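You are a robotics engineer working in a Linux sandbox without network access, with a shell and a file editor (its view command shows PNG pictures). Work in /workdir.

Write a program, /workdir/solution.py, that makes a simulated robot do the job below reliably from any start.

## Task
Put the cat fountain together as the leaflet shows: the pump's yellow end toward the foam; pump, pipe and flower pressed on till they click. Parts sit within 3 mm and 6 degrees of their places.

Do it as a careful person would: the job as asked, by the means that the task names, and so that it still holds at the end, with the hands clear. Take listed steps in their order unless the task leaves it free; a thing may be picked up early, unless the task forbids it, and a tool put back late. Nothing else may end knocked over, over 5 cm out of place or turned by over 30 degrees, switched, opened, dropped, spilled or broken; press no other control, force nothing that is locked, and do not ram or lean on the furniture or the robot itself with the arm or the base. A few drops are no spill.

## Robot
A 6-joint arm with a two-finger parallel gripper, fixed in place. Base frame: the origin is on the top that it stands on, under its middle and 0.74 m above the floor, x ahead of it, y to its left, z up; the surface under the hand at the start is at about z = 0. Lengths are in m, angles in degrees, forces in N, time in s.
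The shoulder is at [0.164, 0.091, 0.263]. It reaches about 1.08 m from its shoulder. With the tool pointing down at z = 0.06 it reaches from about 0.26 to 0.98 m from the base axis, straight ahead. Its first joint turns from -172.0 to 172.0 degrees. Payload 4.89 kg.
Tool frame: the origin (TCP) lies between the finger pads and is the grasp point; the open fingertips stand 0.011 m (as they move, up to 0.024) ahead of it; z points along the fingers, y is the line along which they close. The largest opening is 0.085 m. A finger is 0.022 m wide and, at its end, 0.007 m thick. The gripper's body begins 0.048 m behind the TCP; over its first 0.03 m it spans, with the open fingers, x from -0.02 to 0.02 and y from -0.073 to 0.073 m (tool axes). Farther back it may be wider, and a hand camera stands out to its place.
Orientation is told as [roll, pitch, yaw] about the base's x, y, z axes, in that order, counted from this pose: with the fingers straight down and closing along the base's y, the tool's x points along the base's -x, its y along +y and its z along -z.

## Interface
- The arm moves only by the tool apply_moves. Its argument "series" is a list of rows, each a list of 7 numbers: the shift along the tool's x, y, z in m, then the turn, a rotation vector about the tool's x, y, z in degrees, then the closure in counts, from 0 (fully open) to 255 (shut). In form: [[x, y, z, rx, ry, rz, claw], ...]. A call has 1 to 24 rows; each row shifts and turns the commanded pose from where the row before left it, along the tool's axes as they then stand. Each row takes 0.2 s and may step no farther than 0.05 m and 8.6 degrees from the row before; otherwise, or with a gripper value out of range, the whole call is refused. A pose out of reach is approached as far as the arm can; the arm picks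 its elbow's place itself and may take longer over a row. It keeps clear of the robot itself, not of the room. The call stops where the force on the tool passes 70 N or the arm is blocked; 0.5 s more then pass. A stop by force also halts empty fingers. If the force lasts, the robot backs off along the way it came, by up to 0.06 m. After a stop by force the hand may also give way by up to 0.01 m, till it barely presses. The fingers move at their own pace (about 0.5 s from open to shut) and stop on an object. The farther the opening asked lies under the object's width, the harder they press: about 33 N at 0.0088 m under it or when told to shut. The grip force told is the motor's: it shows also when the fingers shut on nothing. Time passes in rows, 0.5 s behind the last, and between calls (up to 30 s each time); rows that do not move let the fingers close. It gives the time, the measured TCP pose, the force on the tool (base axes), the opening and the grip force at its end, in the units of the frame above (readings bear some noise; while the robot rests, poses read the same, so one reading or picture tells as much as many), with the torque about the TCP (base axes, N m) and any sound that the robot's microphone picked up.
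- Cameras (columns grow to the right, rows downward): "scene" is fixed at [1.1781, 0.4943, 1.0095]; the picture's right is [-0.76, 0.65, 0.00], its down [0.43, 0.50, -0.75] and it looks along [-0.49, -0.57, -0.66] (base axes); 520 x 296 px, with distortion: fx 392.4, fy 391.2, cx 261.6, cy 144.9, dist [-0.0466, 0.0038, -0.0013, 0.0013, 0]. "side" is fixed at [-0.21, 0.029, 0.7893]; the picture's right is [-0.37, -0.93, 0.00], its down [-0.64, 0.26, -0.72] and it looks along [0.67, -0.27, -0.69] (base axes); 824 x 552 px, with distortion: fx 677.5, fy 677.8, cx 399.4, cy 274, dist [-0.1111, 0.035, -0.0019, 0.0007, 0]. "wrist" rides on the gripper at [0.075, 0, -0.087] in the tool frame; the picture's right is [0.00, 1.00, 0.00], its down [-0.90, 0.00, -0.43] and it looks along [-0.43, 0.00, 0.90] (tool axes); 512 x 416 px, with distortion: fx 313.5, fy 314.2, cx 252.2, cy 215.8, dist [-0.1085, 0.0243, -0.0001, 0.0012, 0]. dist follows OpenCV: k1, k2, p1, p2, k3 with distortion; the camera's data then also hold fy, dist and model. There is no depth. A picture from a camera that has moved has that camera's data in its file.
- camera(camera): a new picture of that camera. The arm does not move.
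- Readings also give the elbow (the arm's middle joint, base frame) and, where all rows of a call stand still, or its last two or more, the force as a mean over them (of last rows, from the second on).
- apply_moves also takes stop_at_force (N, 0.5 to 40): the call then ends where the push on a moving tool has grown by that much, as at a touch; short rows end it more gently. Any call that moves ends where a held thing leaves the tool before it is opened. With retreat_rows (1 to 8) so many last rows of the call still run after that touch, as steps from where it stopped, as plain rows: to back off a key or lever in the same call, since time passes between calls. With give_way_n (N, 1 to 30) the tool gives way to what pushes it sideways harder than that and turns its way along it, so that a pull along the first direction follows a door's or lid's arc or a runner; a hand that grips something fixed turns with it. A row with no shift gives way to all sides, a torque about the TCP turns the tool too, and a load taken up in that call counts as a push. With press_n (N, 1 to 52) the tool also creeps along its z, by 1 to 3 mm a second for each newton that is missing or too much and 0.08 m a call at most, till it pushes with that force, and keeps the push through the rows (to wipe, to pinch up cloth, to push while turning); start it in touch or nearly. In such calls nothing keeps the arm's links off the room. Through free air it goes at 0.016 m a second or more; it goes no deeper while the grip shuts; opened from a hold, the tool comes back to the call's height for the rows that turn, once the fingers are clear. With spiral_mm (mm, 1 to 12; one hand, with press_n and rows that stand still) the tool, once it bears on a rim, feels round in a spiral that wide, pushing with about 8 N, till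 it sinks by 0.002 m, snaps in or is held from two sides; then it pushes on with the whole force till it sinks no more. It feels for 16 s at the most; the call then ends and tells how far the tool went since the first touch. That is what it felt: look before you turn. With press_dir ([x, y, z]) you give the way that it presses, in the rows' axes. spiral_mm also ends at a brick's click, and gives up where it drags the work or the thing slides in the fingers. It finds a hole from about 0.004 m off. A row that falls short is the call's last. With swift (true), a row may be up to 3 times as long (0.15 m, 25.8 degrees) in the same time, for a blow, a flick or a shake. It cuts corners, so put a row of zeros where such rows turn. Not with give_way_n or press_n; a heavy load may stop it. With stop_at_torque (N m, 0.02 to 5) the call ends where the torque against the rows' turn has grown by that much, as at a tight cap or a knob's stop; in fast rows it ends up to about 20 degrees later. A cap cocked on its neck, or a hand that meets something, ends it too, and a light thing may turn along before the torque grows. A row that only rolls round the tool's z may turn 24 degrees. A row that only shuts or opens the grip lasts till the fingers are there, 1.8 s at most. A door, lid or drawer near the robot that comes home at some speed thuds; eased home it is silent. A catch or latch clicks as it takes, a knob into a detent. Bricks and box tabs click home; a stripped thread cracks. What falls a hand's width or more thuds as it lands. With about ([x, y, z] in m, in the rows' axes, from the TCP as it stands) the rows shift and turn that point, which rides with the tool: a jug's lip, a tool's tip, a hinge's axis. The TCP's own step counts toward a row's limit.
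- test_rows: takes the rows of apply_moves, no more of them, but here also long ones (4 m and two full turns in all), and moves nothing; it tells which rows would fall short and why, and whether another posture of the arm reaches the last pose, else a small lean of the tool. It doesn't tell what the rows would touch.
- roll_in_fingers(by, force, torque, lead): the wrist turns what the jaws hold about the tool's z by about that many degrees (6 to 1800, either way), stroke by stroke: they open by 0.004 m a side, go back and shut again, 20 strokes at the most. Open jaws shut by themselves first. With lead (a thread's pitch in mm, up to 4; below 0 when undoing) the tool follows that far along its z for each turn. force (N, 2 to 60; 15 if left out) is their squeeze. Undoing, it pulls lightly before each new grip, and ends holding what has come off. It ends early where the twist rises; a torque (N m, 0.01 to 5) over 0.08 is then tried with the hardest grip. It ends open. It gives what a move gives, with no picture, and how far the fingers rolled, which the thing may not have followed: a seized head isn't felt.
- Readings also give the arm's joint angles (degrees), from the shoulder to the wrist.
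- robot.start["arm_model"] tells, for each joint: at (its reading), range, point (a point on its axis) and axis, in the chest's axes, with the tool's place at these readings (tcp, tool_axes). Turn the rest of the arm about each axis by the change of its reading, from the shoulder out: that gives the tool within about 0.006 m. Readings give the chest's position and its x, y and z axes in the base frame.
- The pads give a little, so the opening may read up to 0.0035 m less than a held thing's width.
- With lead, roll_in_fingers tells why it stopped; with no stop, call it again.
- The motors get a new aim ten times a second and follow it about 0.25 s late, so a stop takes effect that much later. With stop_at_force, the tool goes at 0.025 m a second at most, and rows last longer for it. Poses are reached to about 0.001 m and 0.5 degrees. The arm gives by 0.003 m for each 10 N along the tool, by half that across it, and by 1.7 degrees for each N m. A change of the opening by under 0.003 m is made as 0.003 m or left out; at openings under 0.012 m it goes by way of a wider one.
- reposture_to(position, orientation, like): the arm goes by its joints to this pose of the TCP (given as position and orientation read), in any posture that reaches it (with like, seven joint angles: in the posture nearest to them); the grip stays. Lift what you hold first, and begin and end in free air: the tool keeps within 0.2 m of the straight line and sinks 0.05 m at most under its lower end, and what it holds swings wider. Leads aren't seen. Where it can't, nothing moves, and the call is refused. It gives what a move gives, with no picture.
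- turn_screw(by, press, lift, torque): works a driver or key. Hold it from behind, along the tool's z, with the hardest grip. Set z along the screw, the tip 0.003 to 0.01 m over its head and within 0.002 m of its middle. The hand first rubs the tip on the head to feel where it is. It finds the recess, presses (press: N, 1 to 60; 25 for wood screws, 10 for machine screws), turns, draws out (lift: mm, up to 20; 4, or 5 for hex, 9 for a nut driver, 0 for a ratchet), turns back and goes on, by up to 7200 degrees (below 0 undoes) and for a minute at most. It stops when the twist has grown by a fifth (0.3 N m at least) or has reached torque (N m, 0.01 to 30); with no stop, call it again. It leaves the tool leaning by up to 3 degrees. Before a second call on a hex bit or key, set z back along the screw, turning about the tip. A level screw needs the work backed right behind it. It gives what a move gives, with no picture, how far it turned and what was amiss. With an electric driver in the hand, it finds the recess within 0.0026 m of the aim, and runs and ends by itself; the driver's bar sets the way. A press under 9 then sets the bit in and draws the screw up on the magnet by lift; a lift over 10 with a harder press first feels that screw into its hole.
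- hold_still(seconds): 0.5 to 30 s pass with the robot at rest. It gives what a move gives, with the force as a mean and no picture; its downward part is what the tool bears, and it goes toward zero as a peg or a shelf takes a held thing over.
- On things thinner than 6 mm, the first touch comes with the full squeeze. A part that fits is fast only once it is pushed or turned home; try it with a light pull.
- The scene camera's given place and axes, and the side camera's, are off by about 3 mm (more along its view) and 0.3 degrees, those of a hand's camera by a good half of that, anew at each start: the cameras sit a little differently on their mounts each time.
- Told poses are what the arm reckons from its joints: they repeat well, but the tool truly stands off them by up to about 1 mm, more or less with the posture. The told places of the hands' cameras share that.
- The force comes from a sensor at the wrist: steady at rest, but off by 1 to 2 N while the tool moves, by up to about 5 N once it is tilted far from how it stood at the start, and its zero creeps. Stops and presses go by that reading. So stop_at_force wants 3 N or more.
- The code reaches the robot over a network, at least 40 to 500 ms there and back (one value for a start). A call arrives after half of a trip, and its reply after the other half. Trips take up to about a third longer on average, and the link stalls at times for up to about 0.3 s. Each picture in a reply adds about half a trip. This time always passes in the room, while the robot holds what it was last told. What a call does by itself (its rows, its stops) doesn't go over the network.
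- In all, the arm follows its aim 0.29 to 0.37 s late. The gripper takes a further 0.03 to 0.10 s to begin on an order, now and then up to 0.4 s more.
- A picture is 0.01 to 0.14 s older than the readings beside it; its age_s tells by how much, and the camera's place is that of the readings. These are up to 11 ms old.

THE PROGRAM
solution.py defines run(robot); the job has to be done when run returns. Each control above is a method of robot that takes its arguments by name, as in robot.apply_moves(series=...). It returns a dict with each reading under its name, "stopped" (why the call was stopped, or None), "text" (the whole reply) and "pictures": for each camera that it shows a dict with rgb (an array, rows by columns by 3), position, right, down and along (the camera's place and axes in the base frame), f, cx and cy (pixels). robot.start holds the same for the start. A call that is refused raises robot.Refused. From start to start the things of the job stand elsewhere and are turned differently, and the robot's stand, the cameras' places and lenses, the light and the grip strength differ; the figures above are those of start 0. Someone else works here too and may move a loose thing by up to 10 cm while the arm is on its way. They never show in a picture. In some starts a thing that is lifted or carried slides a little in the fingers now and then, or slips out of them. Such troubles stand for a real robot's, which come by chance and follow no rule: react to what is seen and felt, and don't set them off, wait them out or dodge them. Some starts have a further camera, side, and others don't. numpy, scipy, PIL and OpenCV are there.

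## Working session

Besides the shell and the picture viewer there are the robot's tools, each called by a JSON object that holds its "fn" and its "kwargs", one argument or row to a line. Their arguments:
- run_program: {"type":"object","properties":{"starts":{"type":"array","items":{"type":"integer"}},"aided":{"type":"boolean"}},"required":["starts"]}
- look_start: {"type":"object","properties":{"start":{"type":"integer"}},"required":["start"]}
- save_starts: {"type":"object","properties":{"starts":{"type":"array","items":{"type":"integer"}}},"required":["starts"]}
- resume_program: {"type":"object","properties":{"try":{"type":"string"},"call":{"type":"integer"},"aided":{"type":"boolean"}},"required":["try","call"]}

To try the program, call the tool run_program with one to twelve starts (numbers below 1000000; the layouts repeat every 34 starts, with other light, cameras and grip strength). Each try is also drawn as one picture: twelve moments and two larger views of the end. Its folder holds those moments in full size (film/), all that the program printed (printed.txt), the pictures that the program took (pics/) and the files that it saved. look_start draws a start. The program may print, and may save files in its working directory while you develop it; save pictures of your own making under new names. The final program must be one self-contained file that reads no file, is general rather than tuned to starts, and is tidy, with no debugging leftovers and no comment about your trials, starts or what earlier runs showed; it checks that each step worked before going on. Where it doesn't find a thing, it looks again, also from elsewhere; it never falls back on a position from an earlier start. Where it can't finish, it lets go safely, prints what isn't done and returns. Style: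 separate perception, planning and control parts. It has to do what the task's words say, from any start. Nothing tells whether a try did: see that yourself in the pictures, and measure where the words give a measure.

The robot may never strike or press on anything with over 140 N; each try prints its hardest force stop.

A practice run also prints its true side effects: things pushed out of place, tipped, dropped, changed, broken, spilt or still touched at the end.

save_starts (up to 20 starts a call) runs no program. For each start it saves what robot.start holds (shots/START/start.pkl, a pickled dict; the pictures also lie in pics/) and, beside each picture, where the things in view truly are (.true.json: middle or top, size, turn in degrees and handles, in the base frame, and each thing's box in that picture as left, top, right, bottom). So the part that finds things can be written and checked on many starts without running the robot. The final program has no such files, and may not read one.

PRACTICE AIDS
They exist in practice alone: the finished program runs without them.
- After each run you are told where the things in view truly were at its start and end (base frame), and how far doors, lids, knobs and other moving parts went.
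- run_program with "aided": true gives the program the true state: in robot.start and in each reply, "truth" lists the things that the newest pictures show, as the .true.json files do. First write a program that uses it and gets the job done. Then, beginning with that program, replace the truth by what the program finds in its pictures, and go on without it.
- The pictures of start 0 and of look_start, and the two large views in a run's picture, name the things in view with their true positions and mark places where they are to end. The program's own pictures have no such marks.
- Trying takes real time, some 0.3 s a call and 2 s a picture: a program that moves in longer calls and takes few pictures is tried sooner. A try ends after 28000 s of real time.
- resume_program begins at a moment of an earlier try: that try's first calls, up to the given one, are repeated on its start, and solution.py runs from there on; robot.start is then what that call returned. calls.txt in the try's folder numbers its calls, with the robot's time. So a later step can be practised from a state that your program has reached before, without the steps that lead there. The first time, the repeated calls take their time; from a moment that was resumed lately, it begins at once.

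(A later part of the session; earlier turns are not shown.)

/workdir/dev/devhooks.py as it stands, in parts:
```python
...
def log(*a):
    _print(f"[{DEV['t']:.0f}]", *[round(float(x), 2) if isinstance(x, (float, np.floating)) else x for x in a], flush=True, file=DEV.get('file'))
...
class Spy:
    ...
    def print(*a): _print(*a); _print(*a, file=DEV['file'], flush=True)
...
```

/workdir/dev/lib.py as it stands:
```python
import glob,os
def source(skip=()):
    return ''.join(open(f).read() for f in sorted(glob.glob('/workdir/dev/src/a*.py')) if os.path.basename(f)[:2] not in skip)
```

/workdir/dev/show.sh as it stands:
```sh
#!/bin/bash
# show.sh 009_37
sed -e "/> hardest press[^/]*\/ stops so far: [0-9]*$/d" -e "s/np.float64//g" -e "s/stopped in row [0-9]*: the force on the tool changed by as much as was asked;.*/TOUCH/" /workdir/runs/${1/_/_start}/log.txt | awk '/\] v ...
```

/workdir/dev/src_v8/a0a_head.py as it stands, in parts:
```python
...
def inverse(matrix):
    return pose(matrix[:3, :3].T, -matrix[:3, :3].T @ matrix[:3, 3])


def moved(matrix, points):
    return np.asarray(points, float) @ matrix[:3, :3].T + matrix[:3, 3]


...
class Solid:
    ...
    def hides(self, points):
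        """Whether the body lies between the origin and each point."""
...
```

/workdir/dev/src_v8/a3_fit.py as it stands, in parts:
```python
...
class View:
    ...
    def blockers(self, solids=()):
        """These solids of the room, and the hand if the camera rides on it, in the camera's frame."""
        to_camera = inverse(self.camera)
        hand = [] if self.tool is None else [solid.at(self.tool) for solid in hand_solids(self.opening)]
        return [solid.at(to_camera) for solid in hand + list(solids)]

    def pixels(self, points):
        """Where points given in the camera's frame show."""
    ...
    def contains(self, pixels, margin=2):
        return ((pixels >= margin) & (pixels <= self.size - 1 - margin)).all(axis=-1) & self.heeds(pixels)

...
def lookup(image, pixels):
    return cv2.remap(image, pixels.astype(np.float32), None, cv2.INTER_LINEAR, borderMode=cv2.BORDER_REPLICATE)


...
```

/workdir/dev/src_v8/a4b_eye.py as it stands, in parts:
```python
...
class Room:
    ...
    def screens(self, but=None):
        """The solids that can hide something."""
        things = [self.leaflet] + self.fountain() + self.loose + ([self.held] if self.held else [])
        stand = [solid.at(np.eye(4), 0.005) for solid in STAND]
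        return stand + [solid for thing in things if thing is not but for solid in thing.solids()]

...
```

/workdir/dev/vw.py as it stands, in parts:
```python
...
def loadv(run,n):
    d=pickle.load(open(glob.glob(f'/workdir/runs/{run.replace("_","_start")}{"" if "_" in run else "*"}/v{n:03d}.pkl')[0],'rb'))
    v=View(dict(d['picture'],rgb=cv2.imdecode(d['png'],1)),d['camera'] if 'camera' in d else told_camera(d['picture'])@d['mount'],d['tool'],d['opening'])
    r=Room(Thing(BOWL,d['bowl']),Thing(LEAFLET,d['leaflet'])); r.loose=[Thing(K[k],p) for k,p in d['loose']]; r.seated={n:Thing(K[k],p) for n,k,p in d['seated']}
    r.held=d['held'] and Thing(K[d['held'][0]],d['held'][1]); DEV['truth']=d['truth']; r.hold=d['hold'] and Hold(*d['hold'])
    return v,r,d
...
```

```bash
cd /workdir/dev; cat > t_cast.py <<'E'
from vw import *
import os
def chroma(rgb):
    l=np.log(cv2.GaussianBlur(rgb,(0,0),0.7)+6); return l[...,0]-l[...,1], l[...,2]-l[...,1], l[...,1]
seen=set()
for d in sorted(glob.glob('/workdir/runs/0*_start*'),reverse=True):
    run=os.path.basename(d).replace('start',''); s=run.split('_')[1]
    fs=sorted(glob.glob(d+'/v*.pkl'))
    if s in seen or len(fs)<12: continue
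    out=[]
    try:
      for n in np.unique(np.linspace(1,min(len(fs),60),14).astype(int)):
        v,r,dd=loadv(run,n)
        cells=r.cells(0.015); x,y,_=moved(inverse(r.leaflet.pose),cells).T
        cells=cells[(np.abs(x)<0.4)&(y>-0.6)&(y<-0.12)]
        seenp=moved(inverse(v.camera),cells); px=v.pixels(seenp)
        ok=v.contains(px,5)&(seenp[:,2]>0)&~np.any([q.hides(seenp) for q in v.blockers(r.screens())],axis=0)
        if ok.sum()<60: continue
        out.append([np.median(lookup(c,px[None,ok])) for c in chroma(v.rgb)]+[v.grain])
    except Exception as e: continue
    if not out: continue
    seen.add(s); out=np.array(out)
    print(run,len(out),'med',np.median(out,0),'min',out.min(0)[:3],'max',out.max(0)[:3])
E
time python3 t_cast.py
```

```text
035_119 13 med [-0.1  -0.14  4.87  0.88] min [-0.12 -0.16  4.62] max [-0.08 -0.1   5.18]
035_118 14 med [ 0.05 -0.18  5.08  1.08] min [ 0.03 -0.22  4.92] max [ 0.07 -0.13  5.35]
035_117 13 med [ 0.14 -0.3   4.48  1.08] min [ 0.09 -0.33  4.26] max [ 0.16 -0.2   4.85]
035_116 13 med [ 0.08 -0.22  5.1   1.5 ] min [ 0.07 -0.28  4.9 ] max [ 0.11 -0.21  5.19]
035_115 12 med [ 0.04 -0.21  5.06  1.5 ] min [ 0.02 -0.24  4.92] max [ 0.06 -0.17  5.21]
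035_114 14 med [ 0.08 -0.19  5.04  0.97] min [ 0.06 -0.23  4.65] max [ 0.1  -0.15  5.2 ]
035_113 13 med [ 0.13 -0.25  5.04  1.28] min [ 0.08 -0.29  4.78] max [ 0.15 -0.16  5.28]
035_112 12 med [ 0.06 -0.15  5.1   0.94] min [ 0.04 -0.18  4.69] max [ 0.08 -0.08  5.37]
035_111 14 med [ 0.01 -0.16  5.09  0.85] min [-0.   -0.21  4.73] max [ 0.03 -0.1   5.33]
035_110 13 med [ 0.04 -0.23  4.93  1.35] min [ 0.01 -0.26  4.25] max [ 0.09 -0.13  5.31]
035_109 13 med [ 0.08 -0.27  5.02  0.97] min [ 0.06 -0.32  4.79] max [ 0.1  -0.22  5.25]
035_108 11 med [ 0.13 -0.31  4.96  1.45] min [ 0.1  -0.33  4.5 ] max [ 0.16 -0.27  5.11]
034_107 13 med [ 0.07 -0.17  5.07  0.81] min [ 0.06 -0.2   4.68] max [ 0.09 -0.14  5.35]
034_106 13 med [ 0.08 -0.21  5.19  0.9 ] min [ 0.06 -0.28  4.88] max [ 0.13 -0.16  5.4 ]
034_105 14 med [ 0.1  -0.3   5.21  0.89] min [ 0.08 -0.38  4.82] max [ 0.15 -0.23  5.36]
034_104 13 med [ 0.13 -0.24  4.89  1.15] min [ 0.11 -0.29  4.45] max [ 0.16 -0.2   5.  ]
034_103 13 med [ 0.06 -0.21  5.19  0.85] min [ 0.03 -0.26  4.88] max [ 0.09 -0.12  5.37]
034_102 12 med [ 0.07 -0.21  4.97  0.87] min [ 0.05 -0.25  4.68] max [ 0.09 -0.18  5.33]
033_95 14 med [ 0.15 -0.31  4.92  1.01] min [ 0.1  -0.36  4.6 ] max [ 0.18 -0.26  5.21]
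033_94 13 med [ 0.08 -0.23  5.15  1.49] min [ 0.06 -0.29  5.03] max [ 0.11 -0.16  5.35]
033_93 13 med [ 0.11 -0.2   5.03  0.97] min [ 0.07 -0.23  5.  ] max [ 0.13 -0.13  5.25]
033_92 14 med [ 0.06 -0.16  4.91  1.03] min [ 0.03 -0.2   4.06] max [ 0.12 -0.11  5.22]
032_91 12 med [ 0.16 -0.29  4.98  0.82] min [ 0.11 -0.32  4.78] max [ 0.18 -0.2   5.16]
031_90 14 med [ 0.09 -0.27  5.08  1.46] min [ 0.07 -0.3   4.79] max [ 0.11 -0.21  5.28]
031_89 12 med [ 0.08 -0.21  4.83  1.58] min [ 0.06 -0.25  4.61] max [ 0.08 -0.19  4.95]
031_88 11 med [ 0.11 -0.29  4.86  0.95] min [ 0.05 -0.39  3.76] max [ 0.16 -0.22  5.22]
031_87 10 med [ 0.06 -0.19  5.23  1.34] min [ 0.04 -0.24  5.03] max [ 0.08 -0.16  5.36]
030_86 13 med [ 0.04 -0.23  5.    0.78] min [ 0.01 -0.27  4.31] max [ 0.06 -0.16  5.23]
029_77 13 med [ 0.13 -0.25  4.84  1.25] min [ 0.11 -0.28  4.59] max [ 0.15 -0.22  4.99]
027_85 13 med [ 0.05 -0.18  5.18  0.79] min [ 0.04 -0.25  4.65] max [ 0.06 -0.14  5.33]
027_84 13 med [ 0.05 -0.15  5.24  0.88] min [ 0.04 -0.23  4.94] max [ 0.09 -0.11  5.45]
027_83 13 med [ 0.14 -0.3   4.92  1.38] min [ 0.1  -0.35  4.61] max [ 0.16 -0.21  5.26]
027_82 12 med [ 0.07 -0.24  5.02  0.99] min [ 0.05 -0.3   4.11] max [ 0.11 -0.21  5.25]
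027_81 13 med [ 0.08 -0.24  5.    0.94] min [ 0.06 -0.27  4.78] max [ 0.09 -0.2   5.1 ]
027_80 13 med [ 0.14 -0.26  5.    1.19] min [ 0.12 -0.3   4.44] max [ 0.19 -0.23  5.2 ]
027_79 12 med [ 0.03 -0.18  4.79  0.84] min [ 0.   -0.22  4.33] max [ 0.04 -0.1   5.2 ]
027_78 12 med [ 0.1  -0.24  4.99  1.17] min [ 0.06 -0.28  4.31] max [ 0.12 -0.13  5.23]
027_76 14 med [ 0.12 -0.26  4.94  1.32] min [ 0.03 -0.29  4.64] max [ 0.15 -0.1   5.37]
027_75 13 med [ 0.06 -0.21  5.    0.77] min [ 0.03 -0.25  4.7 ] max [ 0.08 -0.17  5.25]
027_74 11 med [ 0.07 -0.28  5.01  0.9 ] min [ 0.06 -0.31  4.85] max [ 0.09 -0.25  5.17]
026_73 11 med [ 0.15 -0.31  4.91  0.96] min [ 0.13 -0.34  4.72] max [ 0.17 -0.28  5.13]
025_68 11 med [ 0.14 -0.33  4.88  1.35] min [ 0.12 -0.35  4.73] max [ 0.15 -0.3   5.17]
025_61 12 med [ 0.05 -0.17  4.85  0.78] min [ 0.03 -0.2   4.61] max [ 0.06 -0.13  5.19]
023_72 13 med [ 0.13 -0.26  4.93  1.15] min [ 0.11 -0.29  4.77] max [ 0.15 -0.22  5.07]
023_71 11 med [ 0.05 -0.22  4.52  1.47] min [ 0.03 -0.26  3.95] max [ 0.06 -0.2   4.89]
023_70 13 med [ 0.08 -0.22  5.04  1.37] min [ 0.06 -0.3   4.37] max [ 0.11 -0.17  5.2 ]
023_69 11 med [ 0.05 -0.19  4.98  1.17] min [ 0.03 -0.23  4.67] max [ 0.07 -0.15  5.22]
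023_67 13 med [ 0.09 -0.24  5.1   1.09] min [ 0.07 -0.27  4.86] max [ 0.11 -0.17  5.36]
023_66 14 med [ 0.04 -0.19  4.99  1.1 ] min [ 0.02 -0.23  4.84] max [ 0.05 -0.13  5.22]
023_65 12 med [ 0.14 -0.3   4.93  0.75] min [ 0.09 -0.35  4.65] max [ 0.17 -0.22  5.21]
023_64 13 med [ 0.08 -0.2   4.82  0.95] min [ 0.05 -0.22  4.68] max [ 0.09 -0.15  4.99]
023_63 12 med [ 0.1  -0.3   4.93  0.81] min [ 0.07 -0.35  4.73] max [ 0.16 -0.19  5.31]
023_62 12 med [ 0.1  -0.23  4.85  0.69] min [ 0.05 -0.29  4.3 ] max [ 0.13 -0.15  5.16]
022_60 13 med [ 0.05 -0.19  5.15  0.79] min [ 0.03 -0.24  5.07] max [ 0.07 -0.12  5.23]
022_58 12 med [ 0.12 -0.28  4.87  1.42] min [ 0.08 -0.3   4.63] max [ 0.15 -0.22  5.15]
020_59 14 med [ 0.08 -0.24  4.97  0.98] min [ 0.05 -0.3   4.29] max [ 0.14 -0.15  5.26]
020_57 12 med [ 0.08 -0.24  5.16  0.9 ] min [ 0.05 -0.28  4.81] max [ 0.11 -0.18  5.37]
020_56 13 med [ 0.07 -0.17  5.19  1.08] min [ 0.06 -0.27  4.53] max [ 0.13 -0.11  5.43]
020_54 14 med [ 0.08 -0.28  4.99  1.52] min [ 0.07 -0.31  4.85] max [ 0.1  -0.24  5.25]
020_53 14 med [ 0.1  -0.23  4.68  0.73] min [ 0.05 -0.24  4.38] max [ 0.12 -0.15  5.05]
020_52 14 med [ 0.16 -0.28  4.8   1.19] min [ 0.1  -0.33  4.18] max [ 0.2  -0.19  5.17]
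020_50 13 med [ 0.07 -0.22  5.14  0.83] min [ 0.04 -0.27  4.8 ] max [ 0.09 -0.15  5.37]
020_49 12 med [ 0.12 -0.23  5.    1.35] min [ 0.1  -0.28  4.81] max [ 0.16 -0.21  5.16]
020_42 13 med [ 0.1  -0.18  4.54  1.58] min [ 0.05 -0.24  3.5 ] max [ 0.16 -0.09  5.37]
019_47 13 med [ 0.11 -0.28  5.02  0.83] min [ 0.08 -0.32  4.79] max [ 0.13 -0.2   5.31]
015_48 13 med [ 0.03 -0.13  5.    1.52] min [ 0.02 -0.17  4.3 ] max [ 0.07 -0.06  5.28]
015_46 12 med [ 0.05 -0.18  5.03  1.17] min [ 0.04 -0.21  4.82] max [ 0.06 -0.16  5.19]
015_45 13 med [ 0.15 -0.34  5.06  0.83] min [ 0.11 -0.38  4.89] max [ 0.17 -0.28  5.18]
015_44 12 med [ 0.16 -0.3   4.85  0.84] min [ 0.12 -0.32  4.67] max [ 0.18 -0.24  5.11]
015_35 13 med [ 0.1  -0.22  5.2   0.83] min [ 0.08 -0.26  4.63] max [ 0.15 -0.13  5.39]
015_34 12 med [ 0.03 -0.19  5.16  1.31] min [ 0.02 -0.23  5.  ] max [ 0.04 -0.14  5.34]
011_43 13 med [ 0.08 -0.25  4.93  1.07] min [ 0.06 -0.29  4.46] max [ 0.11 -0.23  5.12]
011_41 13 med [ 0.12 -0.25  5.    0.91] min [ 0.08 -0.28  4.87] max [ 0.13 -0.22  5.2 ]
010_55 11 med [ 0.13 -0.29  4.62  0.81] min [ 0.11 -0.32  4.17] max [ 0.17 -0.25  5.03]
010_40 14 med [ 0.15 -0.31  4.87  0.92] min [ 0.12 -0.33  4.55] max [ 0.17 -0.28  5.02]
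010_37 13 med [ 0.14 -0.29  4.9   0.86] min [ 0.1  -0.35  4.54] max [ 0.17 -0.22  5.12]
009_39 12 med [ 0.11 -0.27  4.91  1.25] min [ 0.09 -0.29  4.82] max [ 0.12 -0.24  5.11]
009_38 11 med [ 0.04 -0.15  5.15  0.86] min [ 0.03 -0.16  5.02] max [ 0.05 -0.11  5.33]
008_36 11 med [ 0.06 -0.24  5.06  0.84] min [ 0.03 -0.31  4.46] max [ 0.08 -0.21  5.21]
real	0m32.723s
user	0m30.416s
sys	0m2.165s
```

```bash
cd /workdir/dev; cat > t_cast2.py <<'E'
import lib,glob,os,pickle; exec(lib.source())
from PIL import Image
from vis import grid,save
np.set_printoptions(suppress=True,precision=2,linewidth=200)
S={}
for d in glob.glob('/workdir/runs/0*_start*')+glob.glob('/workdir/shots/*'):
    s=int(os.path.basename(d).split('start')[-1])
    if os.path.exists(d+'/pics/000_scene.png'): S[s]=d
print(len(S))
def chroma(rgb):
    l=np.log(cv2.GaussianBlur(rgb,(0,0),1.5)+6); return np.dstack([l[...,0]-l[...,1], l[...,2]-l[...,1], l[...,1]])
R={}
for s,d in sorted(S.items()):
    for c in ('scene','side','wrist'):
        f=f'{d}/pics/000_{c}.png'
        if not os.path.exists(f): continue
        rgb=np.asarray(Image.open(f).convert('RGB'),np.float32); ch=chroma(rgb).reshape(-1,3); ch=ch[ch[:,2]>3.8]
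        H,xe,ye=np.histogram2d(ch[:,0],ch[:,1],bins=(80,80),range=((-.3,.5),(-.65,.15)))
        H=ndimage.gaussian_filter(H,2.5); x,y=np.meshgrid(xe[:-1]+.005,ye[:-1]+.005,indexing='ij')
        i=np.argmax(H*np.exp(-((x-.09)**2+(y+.23)**2)/(2*.2**2)))
        g=rgb.mean(2); hp=g-cv2.GaussianBlur(g,(0,0),1.0); hp2=cv2.GaussianBlur(g,(0,0),1.0)-cv2.GaussianBlur(g,(0,0),2.5)
        R.setdefault(c,[]).append((s,x.flat[i],y.flat[i],np.median(g),np.median(np.abs(hp)),np.percentile(np.abs(hp),99.5)/np.percentile(np.abs(hp2),99.5),(rgb.max(2)>250).mean()))
for c,r in R.items():
    r=np.array(r); print(c,len(r))
    for j,n in enumerate(('red','blue','light','noise','sharp','clip'),1):
        o=np.argsort(r[:,j]); print('  ',n,[(int(r[i,0]),round(float(r[i,j]),2)) for i in o[:5]],round(float(np.median(r[:,j])),2),[(int(r[i,0]),round(float(r[i,j]),2)) for i in o[-5:]])
pickle.dump(S,open('allstarts.pkl','wb'))
E
time python3 t_cast2.py
```

```text
133
scene 133
   red [(7, -0.06), (14, -0.06), (111, -0.06), (6, -0.04), (1006, -0.04)] 0.06 [(33, 0.12), (11, 0.12), (43, 0.14), (119, 0.14), (19, 0.17)]
   blue [(88, -0.34), (20, -0.33), (68, -0.32), (32, -0.32), (1007, -0.32)] -0.21 [(60, -0.09), (28, -0.05), (71, -0.05), (79, -0.03), (114, -0.03)]
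   light [(20, 58.0), (5, 59.67), (43, 68.33), (55, 68.67), (88, 69.67)] 119.0 [(1010, 164.0), (25, 164.33), (1018, 165.0), (67, 167.33), (50, 173.67)]
   noise [(62, 0.56), (117, 0.64), (1008, 0.65), (4, 0.66), (108, 0.7)] 1.09 [(1005, 1.72), (38, 1.76), (39, 1.79), (89, 1.79), (118, 1.95)]
   sharp [(79, 0.74), (7, 0.76), (75, 0.76), (37, 0.77), (14, 0.77)] 1.1 [(24, 1.4), (82, 1.41), (68, 1.41), (1016, 1.43), (87, 1.46)]
   clip [(1, 0.0), (7, 0.0), (13, 0.0), (23, 0.0), (20, 0.0)] 0.0 [(92, 0.11), (59, 0.13), (1018, 0.14), (106, 0.25), (1010, 0.27)]
side 133
   red [(27, -0.07), (7, -0.04), (80, -0.04), (66, -0.04), (111, -0.04)] 0.05 [(43, 0.14), (76, 0.14), (25, 0.15), (55, 0.15), (10, 0.16)]
   blue [(10, -0.36), (32, -0.36), (88, -0.33), (20, -0.32), (1014, -0.32)] -0.2 [(0, -0.09), (84, -0.09), (108, -0.04), (80, -0.02), (38, 0.03)]
   light [(88, 52.0), (48, 57.0), (83, 59.67), (19, 71.67), (62, 71.67)] 115.67 [(25, 162.0), (46, 163.33), (5, 163.67), (80, 169.0), (38, 177.67)]
   noise [(62, 0.45), (0, 0.49), (106, 0.49), (92, 0.49), (119, 0.5)] 0.9 [(1019, 1.52), (34, 1.53), (12, 1.56), (6, 1.61), (81, 1.64)]
   sharp [(61, 0.76), (38, 0.77), (108, 0.79), (1003, 0.79), (1019, 0.8)] 1.03 [(1010, 1.31), (1005, 1.33), (18, 1.33), (77, 1.39), (41, 1.39)]
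   clip [(10, 0.0), (22, 0.0), (29, 0.0), (60, 0.0), (40, 0.0)] 0.0 [(55, 0.09), (42, 0.1), (31, 0.11), (35, 0.12), (13, 0.14)]
wrist 133
   red [(119, -0.12), (34, 0.01), (48, 0.02), (33, 0.02), (92, 0.02)] 0.08 [(63, 0.15), (24, 0.16), (45, 0.16), (44, 0.17), (91, 0.18)]
   blue [(45, -0.36), (24, -0.35), (63, -0.33), (91, -0.33), (88, -0.33)] -0.22 [(84, -0.08), (119, -0.08), (42, -0.07), (48, -0.07), (92, -0.06)]
   light [(88, 53.0), (63, 55.0), (1015, 60.33), (1017, 69.0), (20, 85.67)] 132.33 [(34, 174.0), (87, 175.67), (9, 178.33), (105, 180.0), (48, 184.0)]
   noise [(63, 0.41), (53, 0.43), (10, 0.43), (26, 0.45), (62, 0.45)] 0.78 [(1014, 1.4), (116, 1.43), (90, 1.44), (32, 1.47), (115, 1.47)]
   sharp [(28, 0.48), (31, 0.49), (1016, 0.49), (86, 0.5), (5, 0.52)] 0.8 [(104, 1.19), (24, 1.23), (82, 1.26), (116, 1.28), (95, 1.29)]
   clip [(0, 0.0), (1, 0.0), (2, 0.0), (3, 0.0), (6, 0.0)] 0.0 [(5, 0.09), (34, 0.1), (76, 0.12), (35, 0.13), (84, 0.17)]
real	0m20.781s
user	0m20.059s
sys	0m0.834s
```

```bash
cd /workdir/dev; ./show.sh 035_114 | cut -c1-200 | sed -n '/PLAN pump/,/PLAN foam/p'
```

```text
[102] PLAN pump True 0.34 0.03 0.0
v13 [114] lying pump 0.56 None 0.3
v14 [117] lying pump 0.53 None 0.33
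[123] gripped 0.04 0.04 31.5
v15 [126] held pump fast [-0.42  0.18  0.13] [ 0.02 -0.15 -0.06] [0.76 0.78 0.76 0.77 0.79]
[129]    > heard: thud / stopped in row 7: the held thing left the tool; the commanded pose is now the measured one
pump: the part has slipped on the way
v16 [129] far swing 0.17 0.1 [3.51 0.14 1.97] [-0.07 91.36  0.07]
[129] held pump fast [-0.02  0.12  0.01] [-0.01 -0.    0.04] [0.1  0.1  0.09 0.11 0.18]
then: the part has left the fingers
v17 [136] lying foam 0.73 None 1.96
[136] fountain [-0.44  0.07  0.03  0.15] 0.85 339 None
[136] spot [('pump', 0.39, None), ('pump', 0.31, None), ('pump', 0.3, None), ('pump', 0.27, None), ('pump', 0.27, None), ('pump', 0.26, None), ('pump', 0.25, None)]
[136] missing ['pump'] 0.13
[136] perched [(0.56, None, 30, 85), (0.35, None, 30, 96), (0.33, None, 2, 2), (0.31, None, 26, 86), (0.27, None, 22, 92)]
v18 [143] lying foam 0.78 None 0.12
[143] fountain [ 0.08 -0.03 -0.09  0.04] 0.85 308 None
[143] perched [(0.45, None, 30, 106), (0.37, None, 2, 3), (0.28, None, 31, 69), (0.28, None, 34, 95), (0.22, None, 25, 92)]
v19 [149] fountain [ 0.02 -3.34  0.34 -0.04] 0.54 434 None
[149] perched [(0.58, None, 3, 1), (0.55, None, 26, 89), (0.39, None, 30, 86), (0.27, None, 23, 71)]
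v20 [156] lying foam 0.76 None 0.77
[156] fountain [ 0.08  3.35 -0.27 -0.12] 0.85 352 None
[156] perched [(0.59, None, 17, 86), (0.57, None, 1, 5), (0.58, None, 33, 93), (0.52, None, 19, 94), (0.38, None, 37, 98)]
[156] examined [(0.48, None, -1, 2, 4), (0.48, None, -1, 3, 4), (0.46, None, 26, 112, 7), (0.41, None, 20, 96, 6), (0.38, None, 9, 84, 5)]
[156] PLAN pump True 0.3 2.38 0.0
v21 [169] lying perched 0.52 None
pump: the part has been moved
[169] PLAN pump True 0.41 13.8 0.0
v22 [172] lying perched 0.52 None
v23 [174] lying perched 0.54 None
[181] gripped 0.04 0.04 31.6
v24 [183] held pump fast [0.05 0.25 0.08] [-0.02  0.16  0.09] [0.63 0.66 0.63 0.63 0.68]
v25 [191] held pump fast [ 0.07  0.29 -0.04] [-0.01  0.19 -0.16] [0.66 0.69 0.67 0.67 0.71]
[191] fountain [-0.01 -0.08 -0.08 -0.16] 0.77 277 None
v26 [195] held pump fast [0.02 0.23 0.04] [-0.02  0.2  -0.15] [0.52 0.57 0.52 0.53 0.58]
[195] fountain [ 0.12  0.05 -0.09 -0.12] 0.7 95 None
[199]    > TOUCH
[199] touch pump [ 0.06 -0.16  3.46] [-0.18 -0.07  0.08] [0.2 0.2 1.2] True
[201] push [-0.2  1.4  6. ] 0.2
[202] push [-1.1  2.3 11.6] 0.3
[203] push [-1.   2.5 13.7] 0.7
[205] push [-0.5  0.8 17.6] 1.7
[206] push [ 0.5  2.5 20.9] 2.0
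[208] push [-1.7  3.4 26.8] 2.0
[209] push [-3.9  4.1 32.1] 2.1
[210] push [-4.8  4.5 34.3] 3.0
[212] push [-4.9  4.6 34.3] 5.1
v27 [218] fountain [ 0.17  0.03  0.13 -0.06] 0.63 525 None
[218] CHECK pump [ 0.93 -0.46  0.  ] [ 0.    0.   -0.57] 0.57 [ 1.74 -2.79 -0.81] [-5.09 -0.74 -2.1 ] 0.62 False
[226]    > TOUCH
[226] top 3.01
[227] push [-1.2  0.7  5.6] 0.1
[229] push [-2.7  1.6 11.5] 0.2
[230] push [-4.   2.2 17.1] 0.2
[231] push [-5.3  2.9 22.4] 0.3
[233] push [-6.6  3.9 27.6] 0.3
[234] push [-7.9  4.6 33. ] 0.4
[236] push [-8.3  4.7 35.7] 0.4
[237] push [-9.4  5.6 41. ] 0.4
[238] push [-9.5  4.3 45.7] 0.5
[240] push [-10.7   4.9  51. ] 0.5
v28 [246] fountain [ 0.33 -0.49 -0.11 -0.12] 0.62 622 None
pump: the part has not clicked
[255]    > TOUCH
[255] top 3.11
[256] push [-1.4  1.1  5.7] 0.2
[258] push [-2.9  1.8 11.2] 0.3
[259] push [-4.1  2.6 16.7] 0.3
[260] push [-5.4  3.2 22.2] 0.4
[262] push [-7.1  4.1 27.5] 0.4
[263] push [-7.4  4.4 30. ] 0.4
[264] push [-8.8  5.  35.5] 0.5
[266] push [-8.6  4.  40.1] 0.5
[267] push [-9.9  4.3 45.4] 0.6
[269] push [-8.9  5.9 50.5] 0.6
v29 [275] fountain [ 0.04 -0.27 -0.07 -0.06] 0.61 624 None
pump: the part has not clicked
[284]    > TOUCH
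[284] top 3.21
[285] push [-0.3  0.4  5.8] 0.3
[287] push [-1.8  1.  11.4] 0.5
[288] push [-0.7  2.9 14.1] 0.5
[290] push [-1.7  3.6 19.5] 0.5
[291] push [-2.1  2.2 24.2] 0.6
[292] push [-4.5  4.9 30.3] 0.6
[294] push [-4.3  3.7 34.9] 0.7
[295] push [-5.9  4.4 40.1] 0.7
[296] push [-7.   5.1 45.5] 0.7
[298] push [-8.3  5.9 50.8] 0.8
v30 [305] fountain [-0.12  0.11  0.   -0.2 ] 0.61 637 None
pump: the part has not clicked
[313]    > TOUCH
[313] top 0.31
[315] push [-0.5 -0.3  6. ] 0.1
[316] push [-1.5  0.6 11.5] 0.2
[317] push [-1.5 -0.3 16.1] 0.3
[319]    > heard: snap
[319] push [-4.1  1.2 19.7] 1.4
v31 [325] fountain [ 0.2   0.28  0.16 -0.03] 0.7 533 None
[325] PLAN foam True 0.31 0.02 0.0
```

```bash
cd /workdir/dev; cat crop.py; python3 vw.py 035_114 1.0 17 21 23 24 26 27 28 30 31
```

```text
import sys; A=sys.argv; sys.argv=['x']
exec(open('/workdir/dev/vw.py').read().split("if __name__")[0])
f=float(A[1]); box=tuple(map(int,A[2].split(','))); ims=[]
for a in A[3:]:
    run,n=a.split(':'); bare=n.endswith('b'); n=int(n.rstrip('b'))
    v,r,d=loadv(run,n); im=overlay(v,r,[] if bare else r.fountain()+r.loose+([r.held] if r.held else []),f,box)
    cv2.putText(im,f"{run} {n} {d['label']}"[:34],(5,18),0,.55,(255,255,0),2); ims.append(im)
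save('a',grid(ims,max(1,int(1600/ims[0].shape[1]))))
```

View /workdir/dev/a.png

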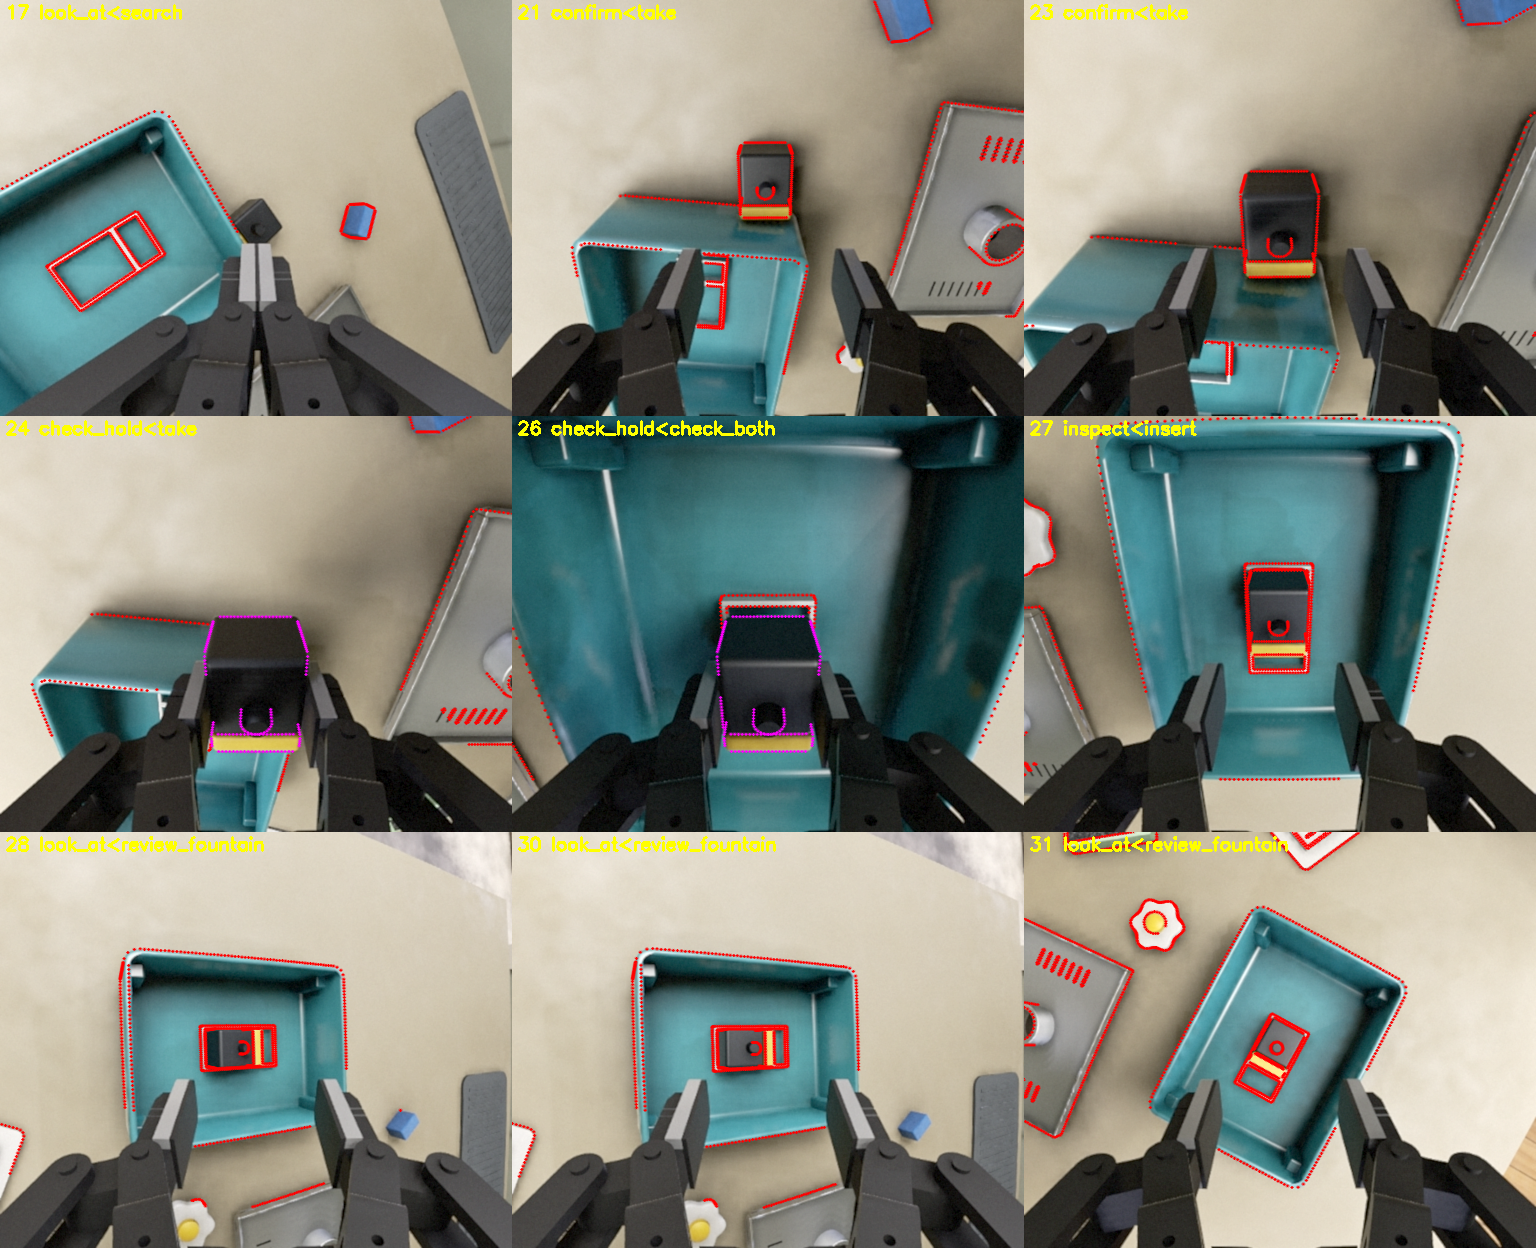

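```bash
cd /workdir/dev; ./show.sh 035_116 | cut -c1-220 | sed -n '/PLAN flower/,$p' | grep -v "missing\|spot \[\]\|fountain" | head -70; echo ...;  ./show.sh 035_116 | cut -c1-220 | tail -48
```

```text
[498] PLAN flower True 0.0 0.01 0.0
v80 [503] lying flower 0.82 None 0.56
v81 [506] lying flower 0.73 None 0.4
[511] gripped 0.05 0.05 42.3
[513]    > stopped in row 6: the held thing left the tool; the commanded pose is now the measured one
flower: the part has slipped on the way
v82 [513] far swing 0.2 0.01 [-5.06  0.   -2.42] [-0.   37.57  0.01]
[513] held flower fast [ 0.   -0.01  0.  ] [ 0. -0. -0.] [0.01 0.01 0.01 0.01 0.14]
then: the part has left the fingers
v83 [519] spot [('flower', 0.84, None), ('flower', 0.84, None), ('flower', 0.83, None), ('flower', 0.83, None), ('flower', 0.64, None), ('flower', 0.3, None), ('flower', 0.3, None)]
[519] PLAN flower False 4.41 54.99 35.0
v84 [532] lying flower 0.8 None 0.55
v85 [536] lying flower 0.69 None 0.58
[544] gripped 0.05 0.05 43.0
v86 [546] held flower fast [ 0.16  0.07 -0.29] [ 0.   -0.17  0.01] [0.61 0.63 0.61 0.67 0.69]
v87 [552] held flower fast [ 0.56  0.04 -0.05] [-0.05 -0.19 -0.05] [0.74 0.74 0.73 0.74 0.75]
[556]    > TOUCH
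[558] PLAN flower False 2.42 55.0 35.0
v88 [570] lying flower 0.22 None 2.7
flower: the part is not where it was seen
v89 [574] spot [('flower', 0.24, None)]
[574] perched []
[582] perched []
[589] perched []
[595] perched []
[602] perched []
[608] perched []
[617] perched []
[625] perched []
[632] perched []
[640] perched []
[649] perched []
[658] perched []
[664] perched [(0.16, None, 69, 55)]
[678] perched []
[685] perched []
[693] perched []
[699] perched []
[706] perched []
[714] perched []
[722] perched []
[728] perched []
[734] perched []
[740] perched []
[747] perched []
v125 [843] spot [('flower', 0.5, None), ('flower', 0.47, None), ('flower', 0.42, None), ('flower', 0.41, None), ('flower', 0.38, None), ('flower', 0.35, None)]
flower: the part was not found
v148 [981] spot [('flower', 0.24, None)]
[981] perched []
v149 [988] spot [('flower', 0.53, None), ('flower', 0.52, None), ('flower', 0.46, None), ('flower', 0.37, None), ('flower', 0.34, None), ('flower', 0.33, None)]
[988] perched []
[994] perched []
[1002] perched []
[1009] perched []
[1015] perched []
[1021] perched []
[1030] perched []
[1036] perched []
[1044] perched []
[1053] perched []
[1060] perched []
[1069] perched []
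[1076] perched []
[1082] perched []
[1089] perched []
[1095] perched []
[1107] perched []
[1115] perched []
[1122] perched []
[1128] perched []
...
v297 [1983] spot []
[1983] missing ['flower'] 0.13
[1983] perched []
v298 [1989] spot []
[1989] missing ['flower'] 0.13
[1989] perched []
v299 [1997] spot []
[1997] missing ['flower'] 0.13
[1997] perched []
v300 [2004] spot []
[2004] missing ['flower'] 0.13
[2004] perched []
v301 [2011] spot []
[2011] missing ['flower'] 0.13
[2011] perched []
v302 [2020] spot [('flower', 0.49, None), ('flower', 0.48, None), ('flower', 0.46, None), ('flower', 0.41, None), ('flower', 0.39, None), ('flower', 0.36, None)]
[2020] missing ['flower'] 0.13
[2020] perched []
[2020] missing [] 0.0
[2020] PLAN flower False 2.91 44.97 45.0
v303 [2032] lying flower 0.37 None 1.7
v304 [2036] lying flower 0.31 None 1.72
[2043] gripped 0.05 0.05 42.3
v305 [2045] far swing 0.34 0.33 [ 1.66  0.27 -0.3 ] [ 0.06 -0.42 -0.1 ]
[2045] held flower fast [ 0.1   0.16 -0.04] [ 0.04 -0.01 -0.03] [0.33 0.33 0.35 0.34 0.39]
v306 [2053] held flower slid-sag [-0.4  -0.09 -1.61] [ 0.02  0.01 -6.71] [0.35 0.36 0.52 0.56 0.56]
[2058]    > TOUCH
[2061] PLAN flower True 0.0 0.0 0.0
v307 [2066] lying flower 0.8 None 0.47
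v308 [2069] lying flower 0.73 None 0.34
[2076] gripped 0.05 0.05 42.5
v309 [2078] held flower fast [-0.28  0.09 -0.23] [-0.02 -0.16  0.07] [0.66 0.66 0.66 0.67 0.67]
v310 [2081] held flower fast [-0.33  0.07 -0.17] [-0.01 -0.18  0.12] [0.57 0.57 0.57 0.57 0.57]
[2081] fountain [0.34 0.18 0.09 0.11] 0.59 442 None
v311 [2084] held flower fast [-0.31  0.02 -0.17] [-0.01 -0.16  0.12] [0.54 0.54 0.55 0.55 0.55]
[2084] fountain [ 0.03 -0.15 -0.01  0.08] 0.61 404 None
[2088]    > TOUCH
[2088] touch flower [-0.76 -0.04  2.17] [-0.04  0.13  0.27] [-0.9  0.8  1.2] True
[2089] push [-1.3  0.9  4.8] 0.2
[2090] push [-2.2  0.3  9.4] 0.3
[2092] push [-2.9  1.5 14.2] 0.4
[2093]    > heard: snap
[2093] push [-4.   3.  16.7] 1.4
v312 [2098] fountain [-0.09  0.16 -0.01  0.17] 0.63 640 None
[2098] CHECK flower [-0.79 -0.13  0.  ] [0.  0.  0.2] 0.69 [-0.79  0.25  0.55] [0.66 0.39 0.07] 0.69 True
v313 [2101] fountain [-0.47 -0.02  0.03  0.05] 0.66 495 None
[2101] SQUARE -0.09 None
The fountain is put together.
```

```bash
cd /workdir/dev; python3 crop.py 1.6 100,40,420,330 035_116:83b 035_116:87 035_116:88 035_116:89b 035_116:125b 035_116:149b 035_116:303 035_116:305 035_116:306
```

```text
(no output)
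```

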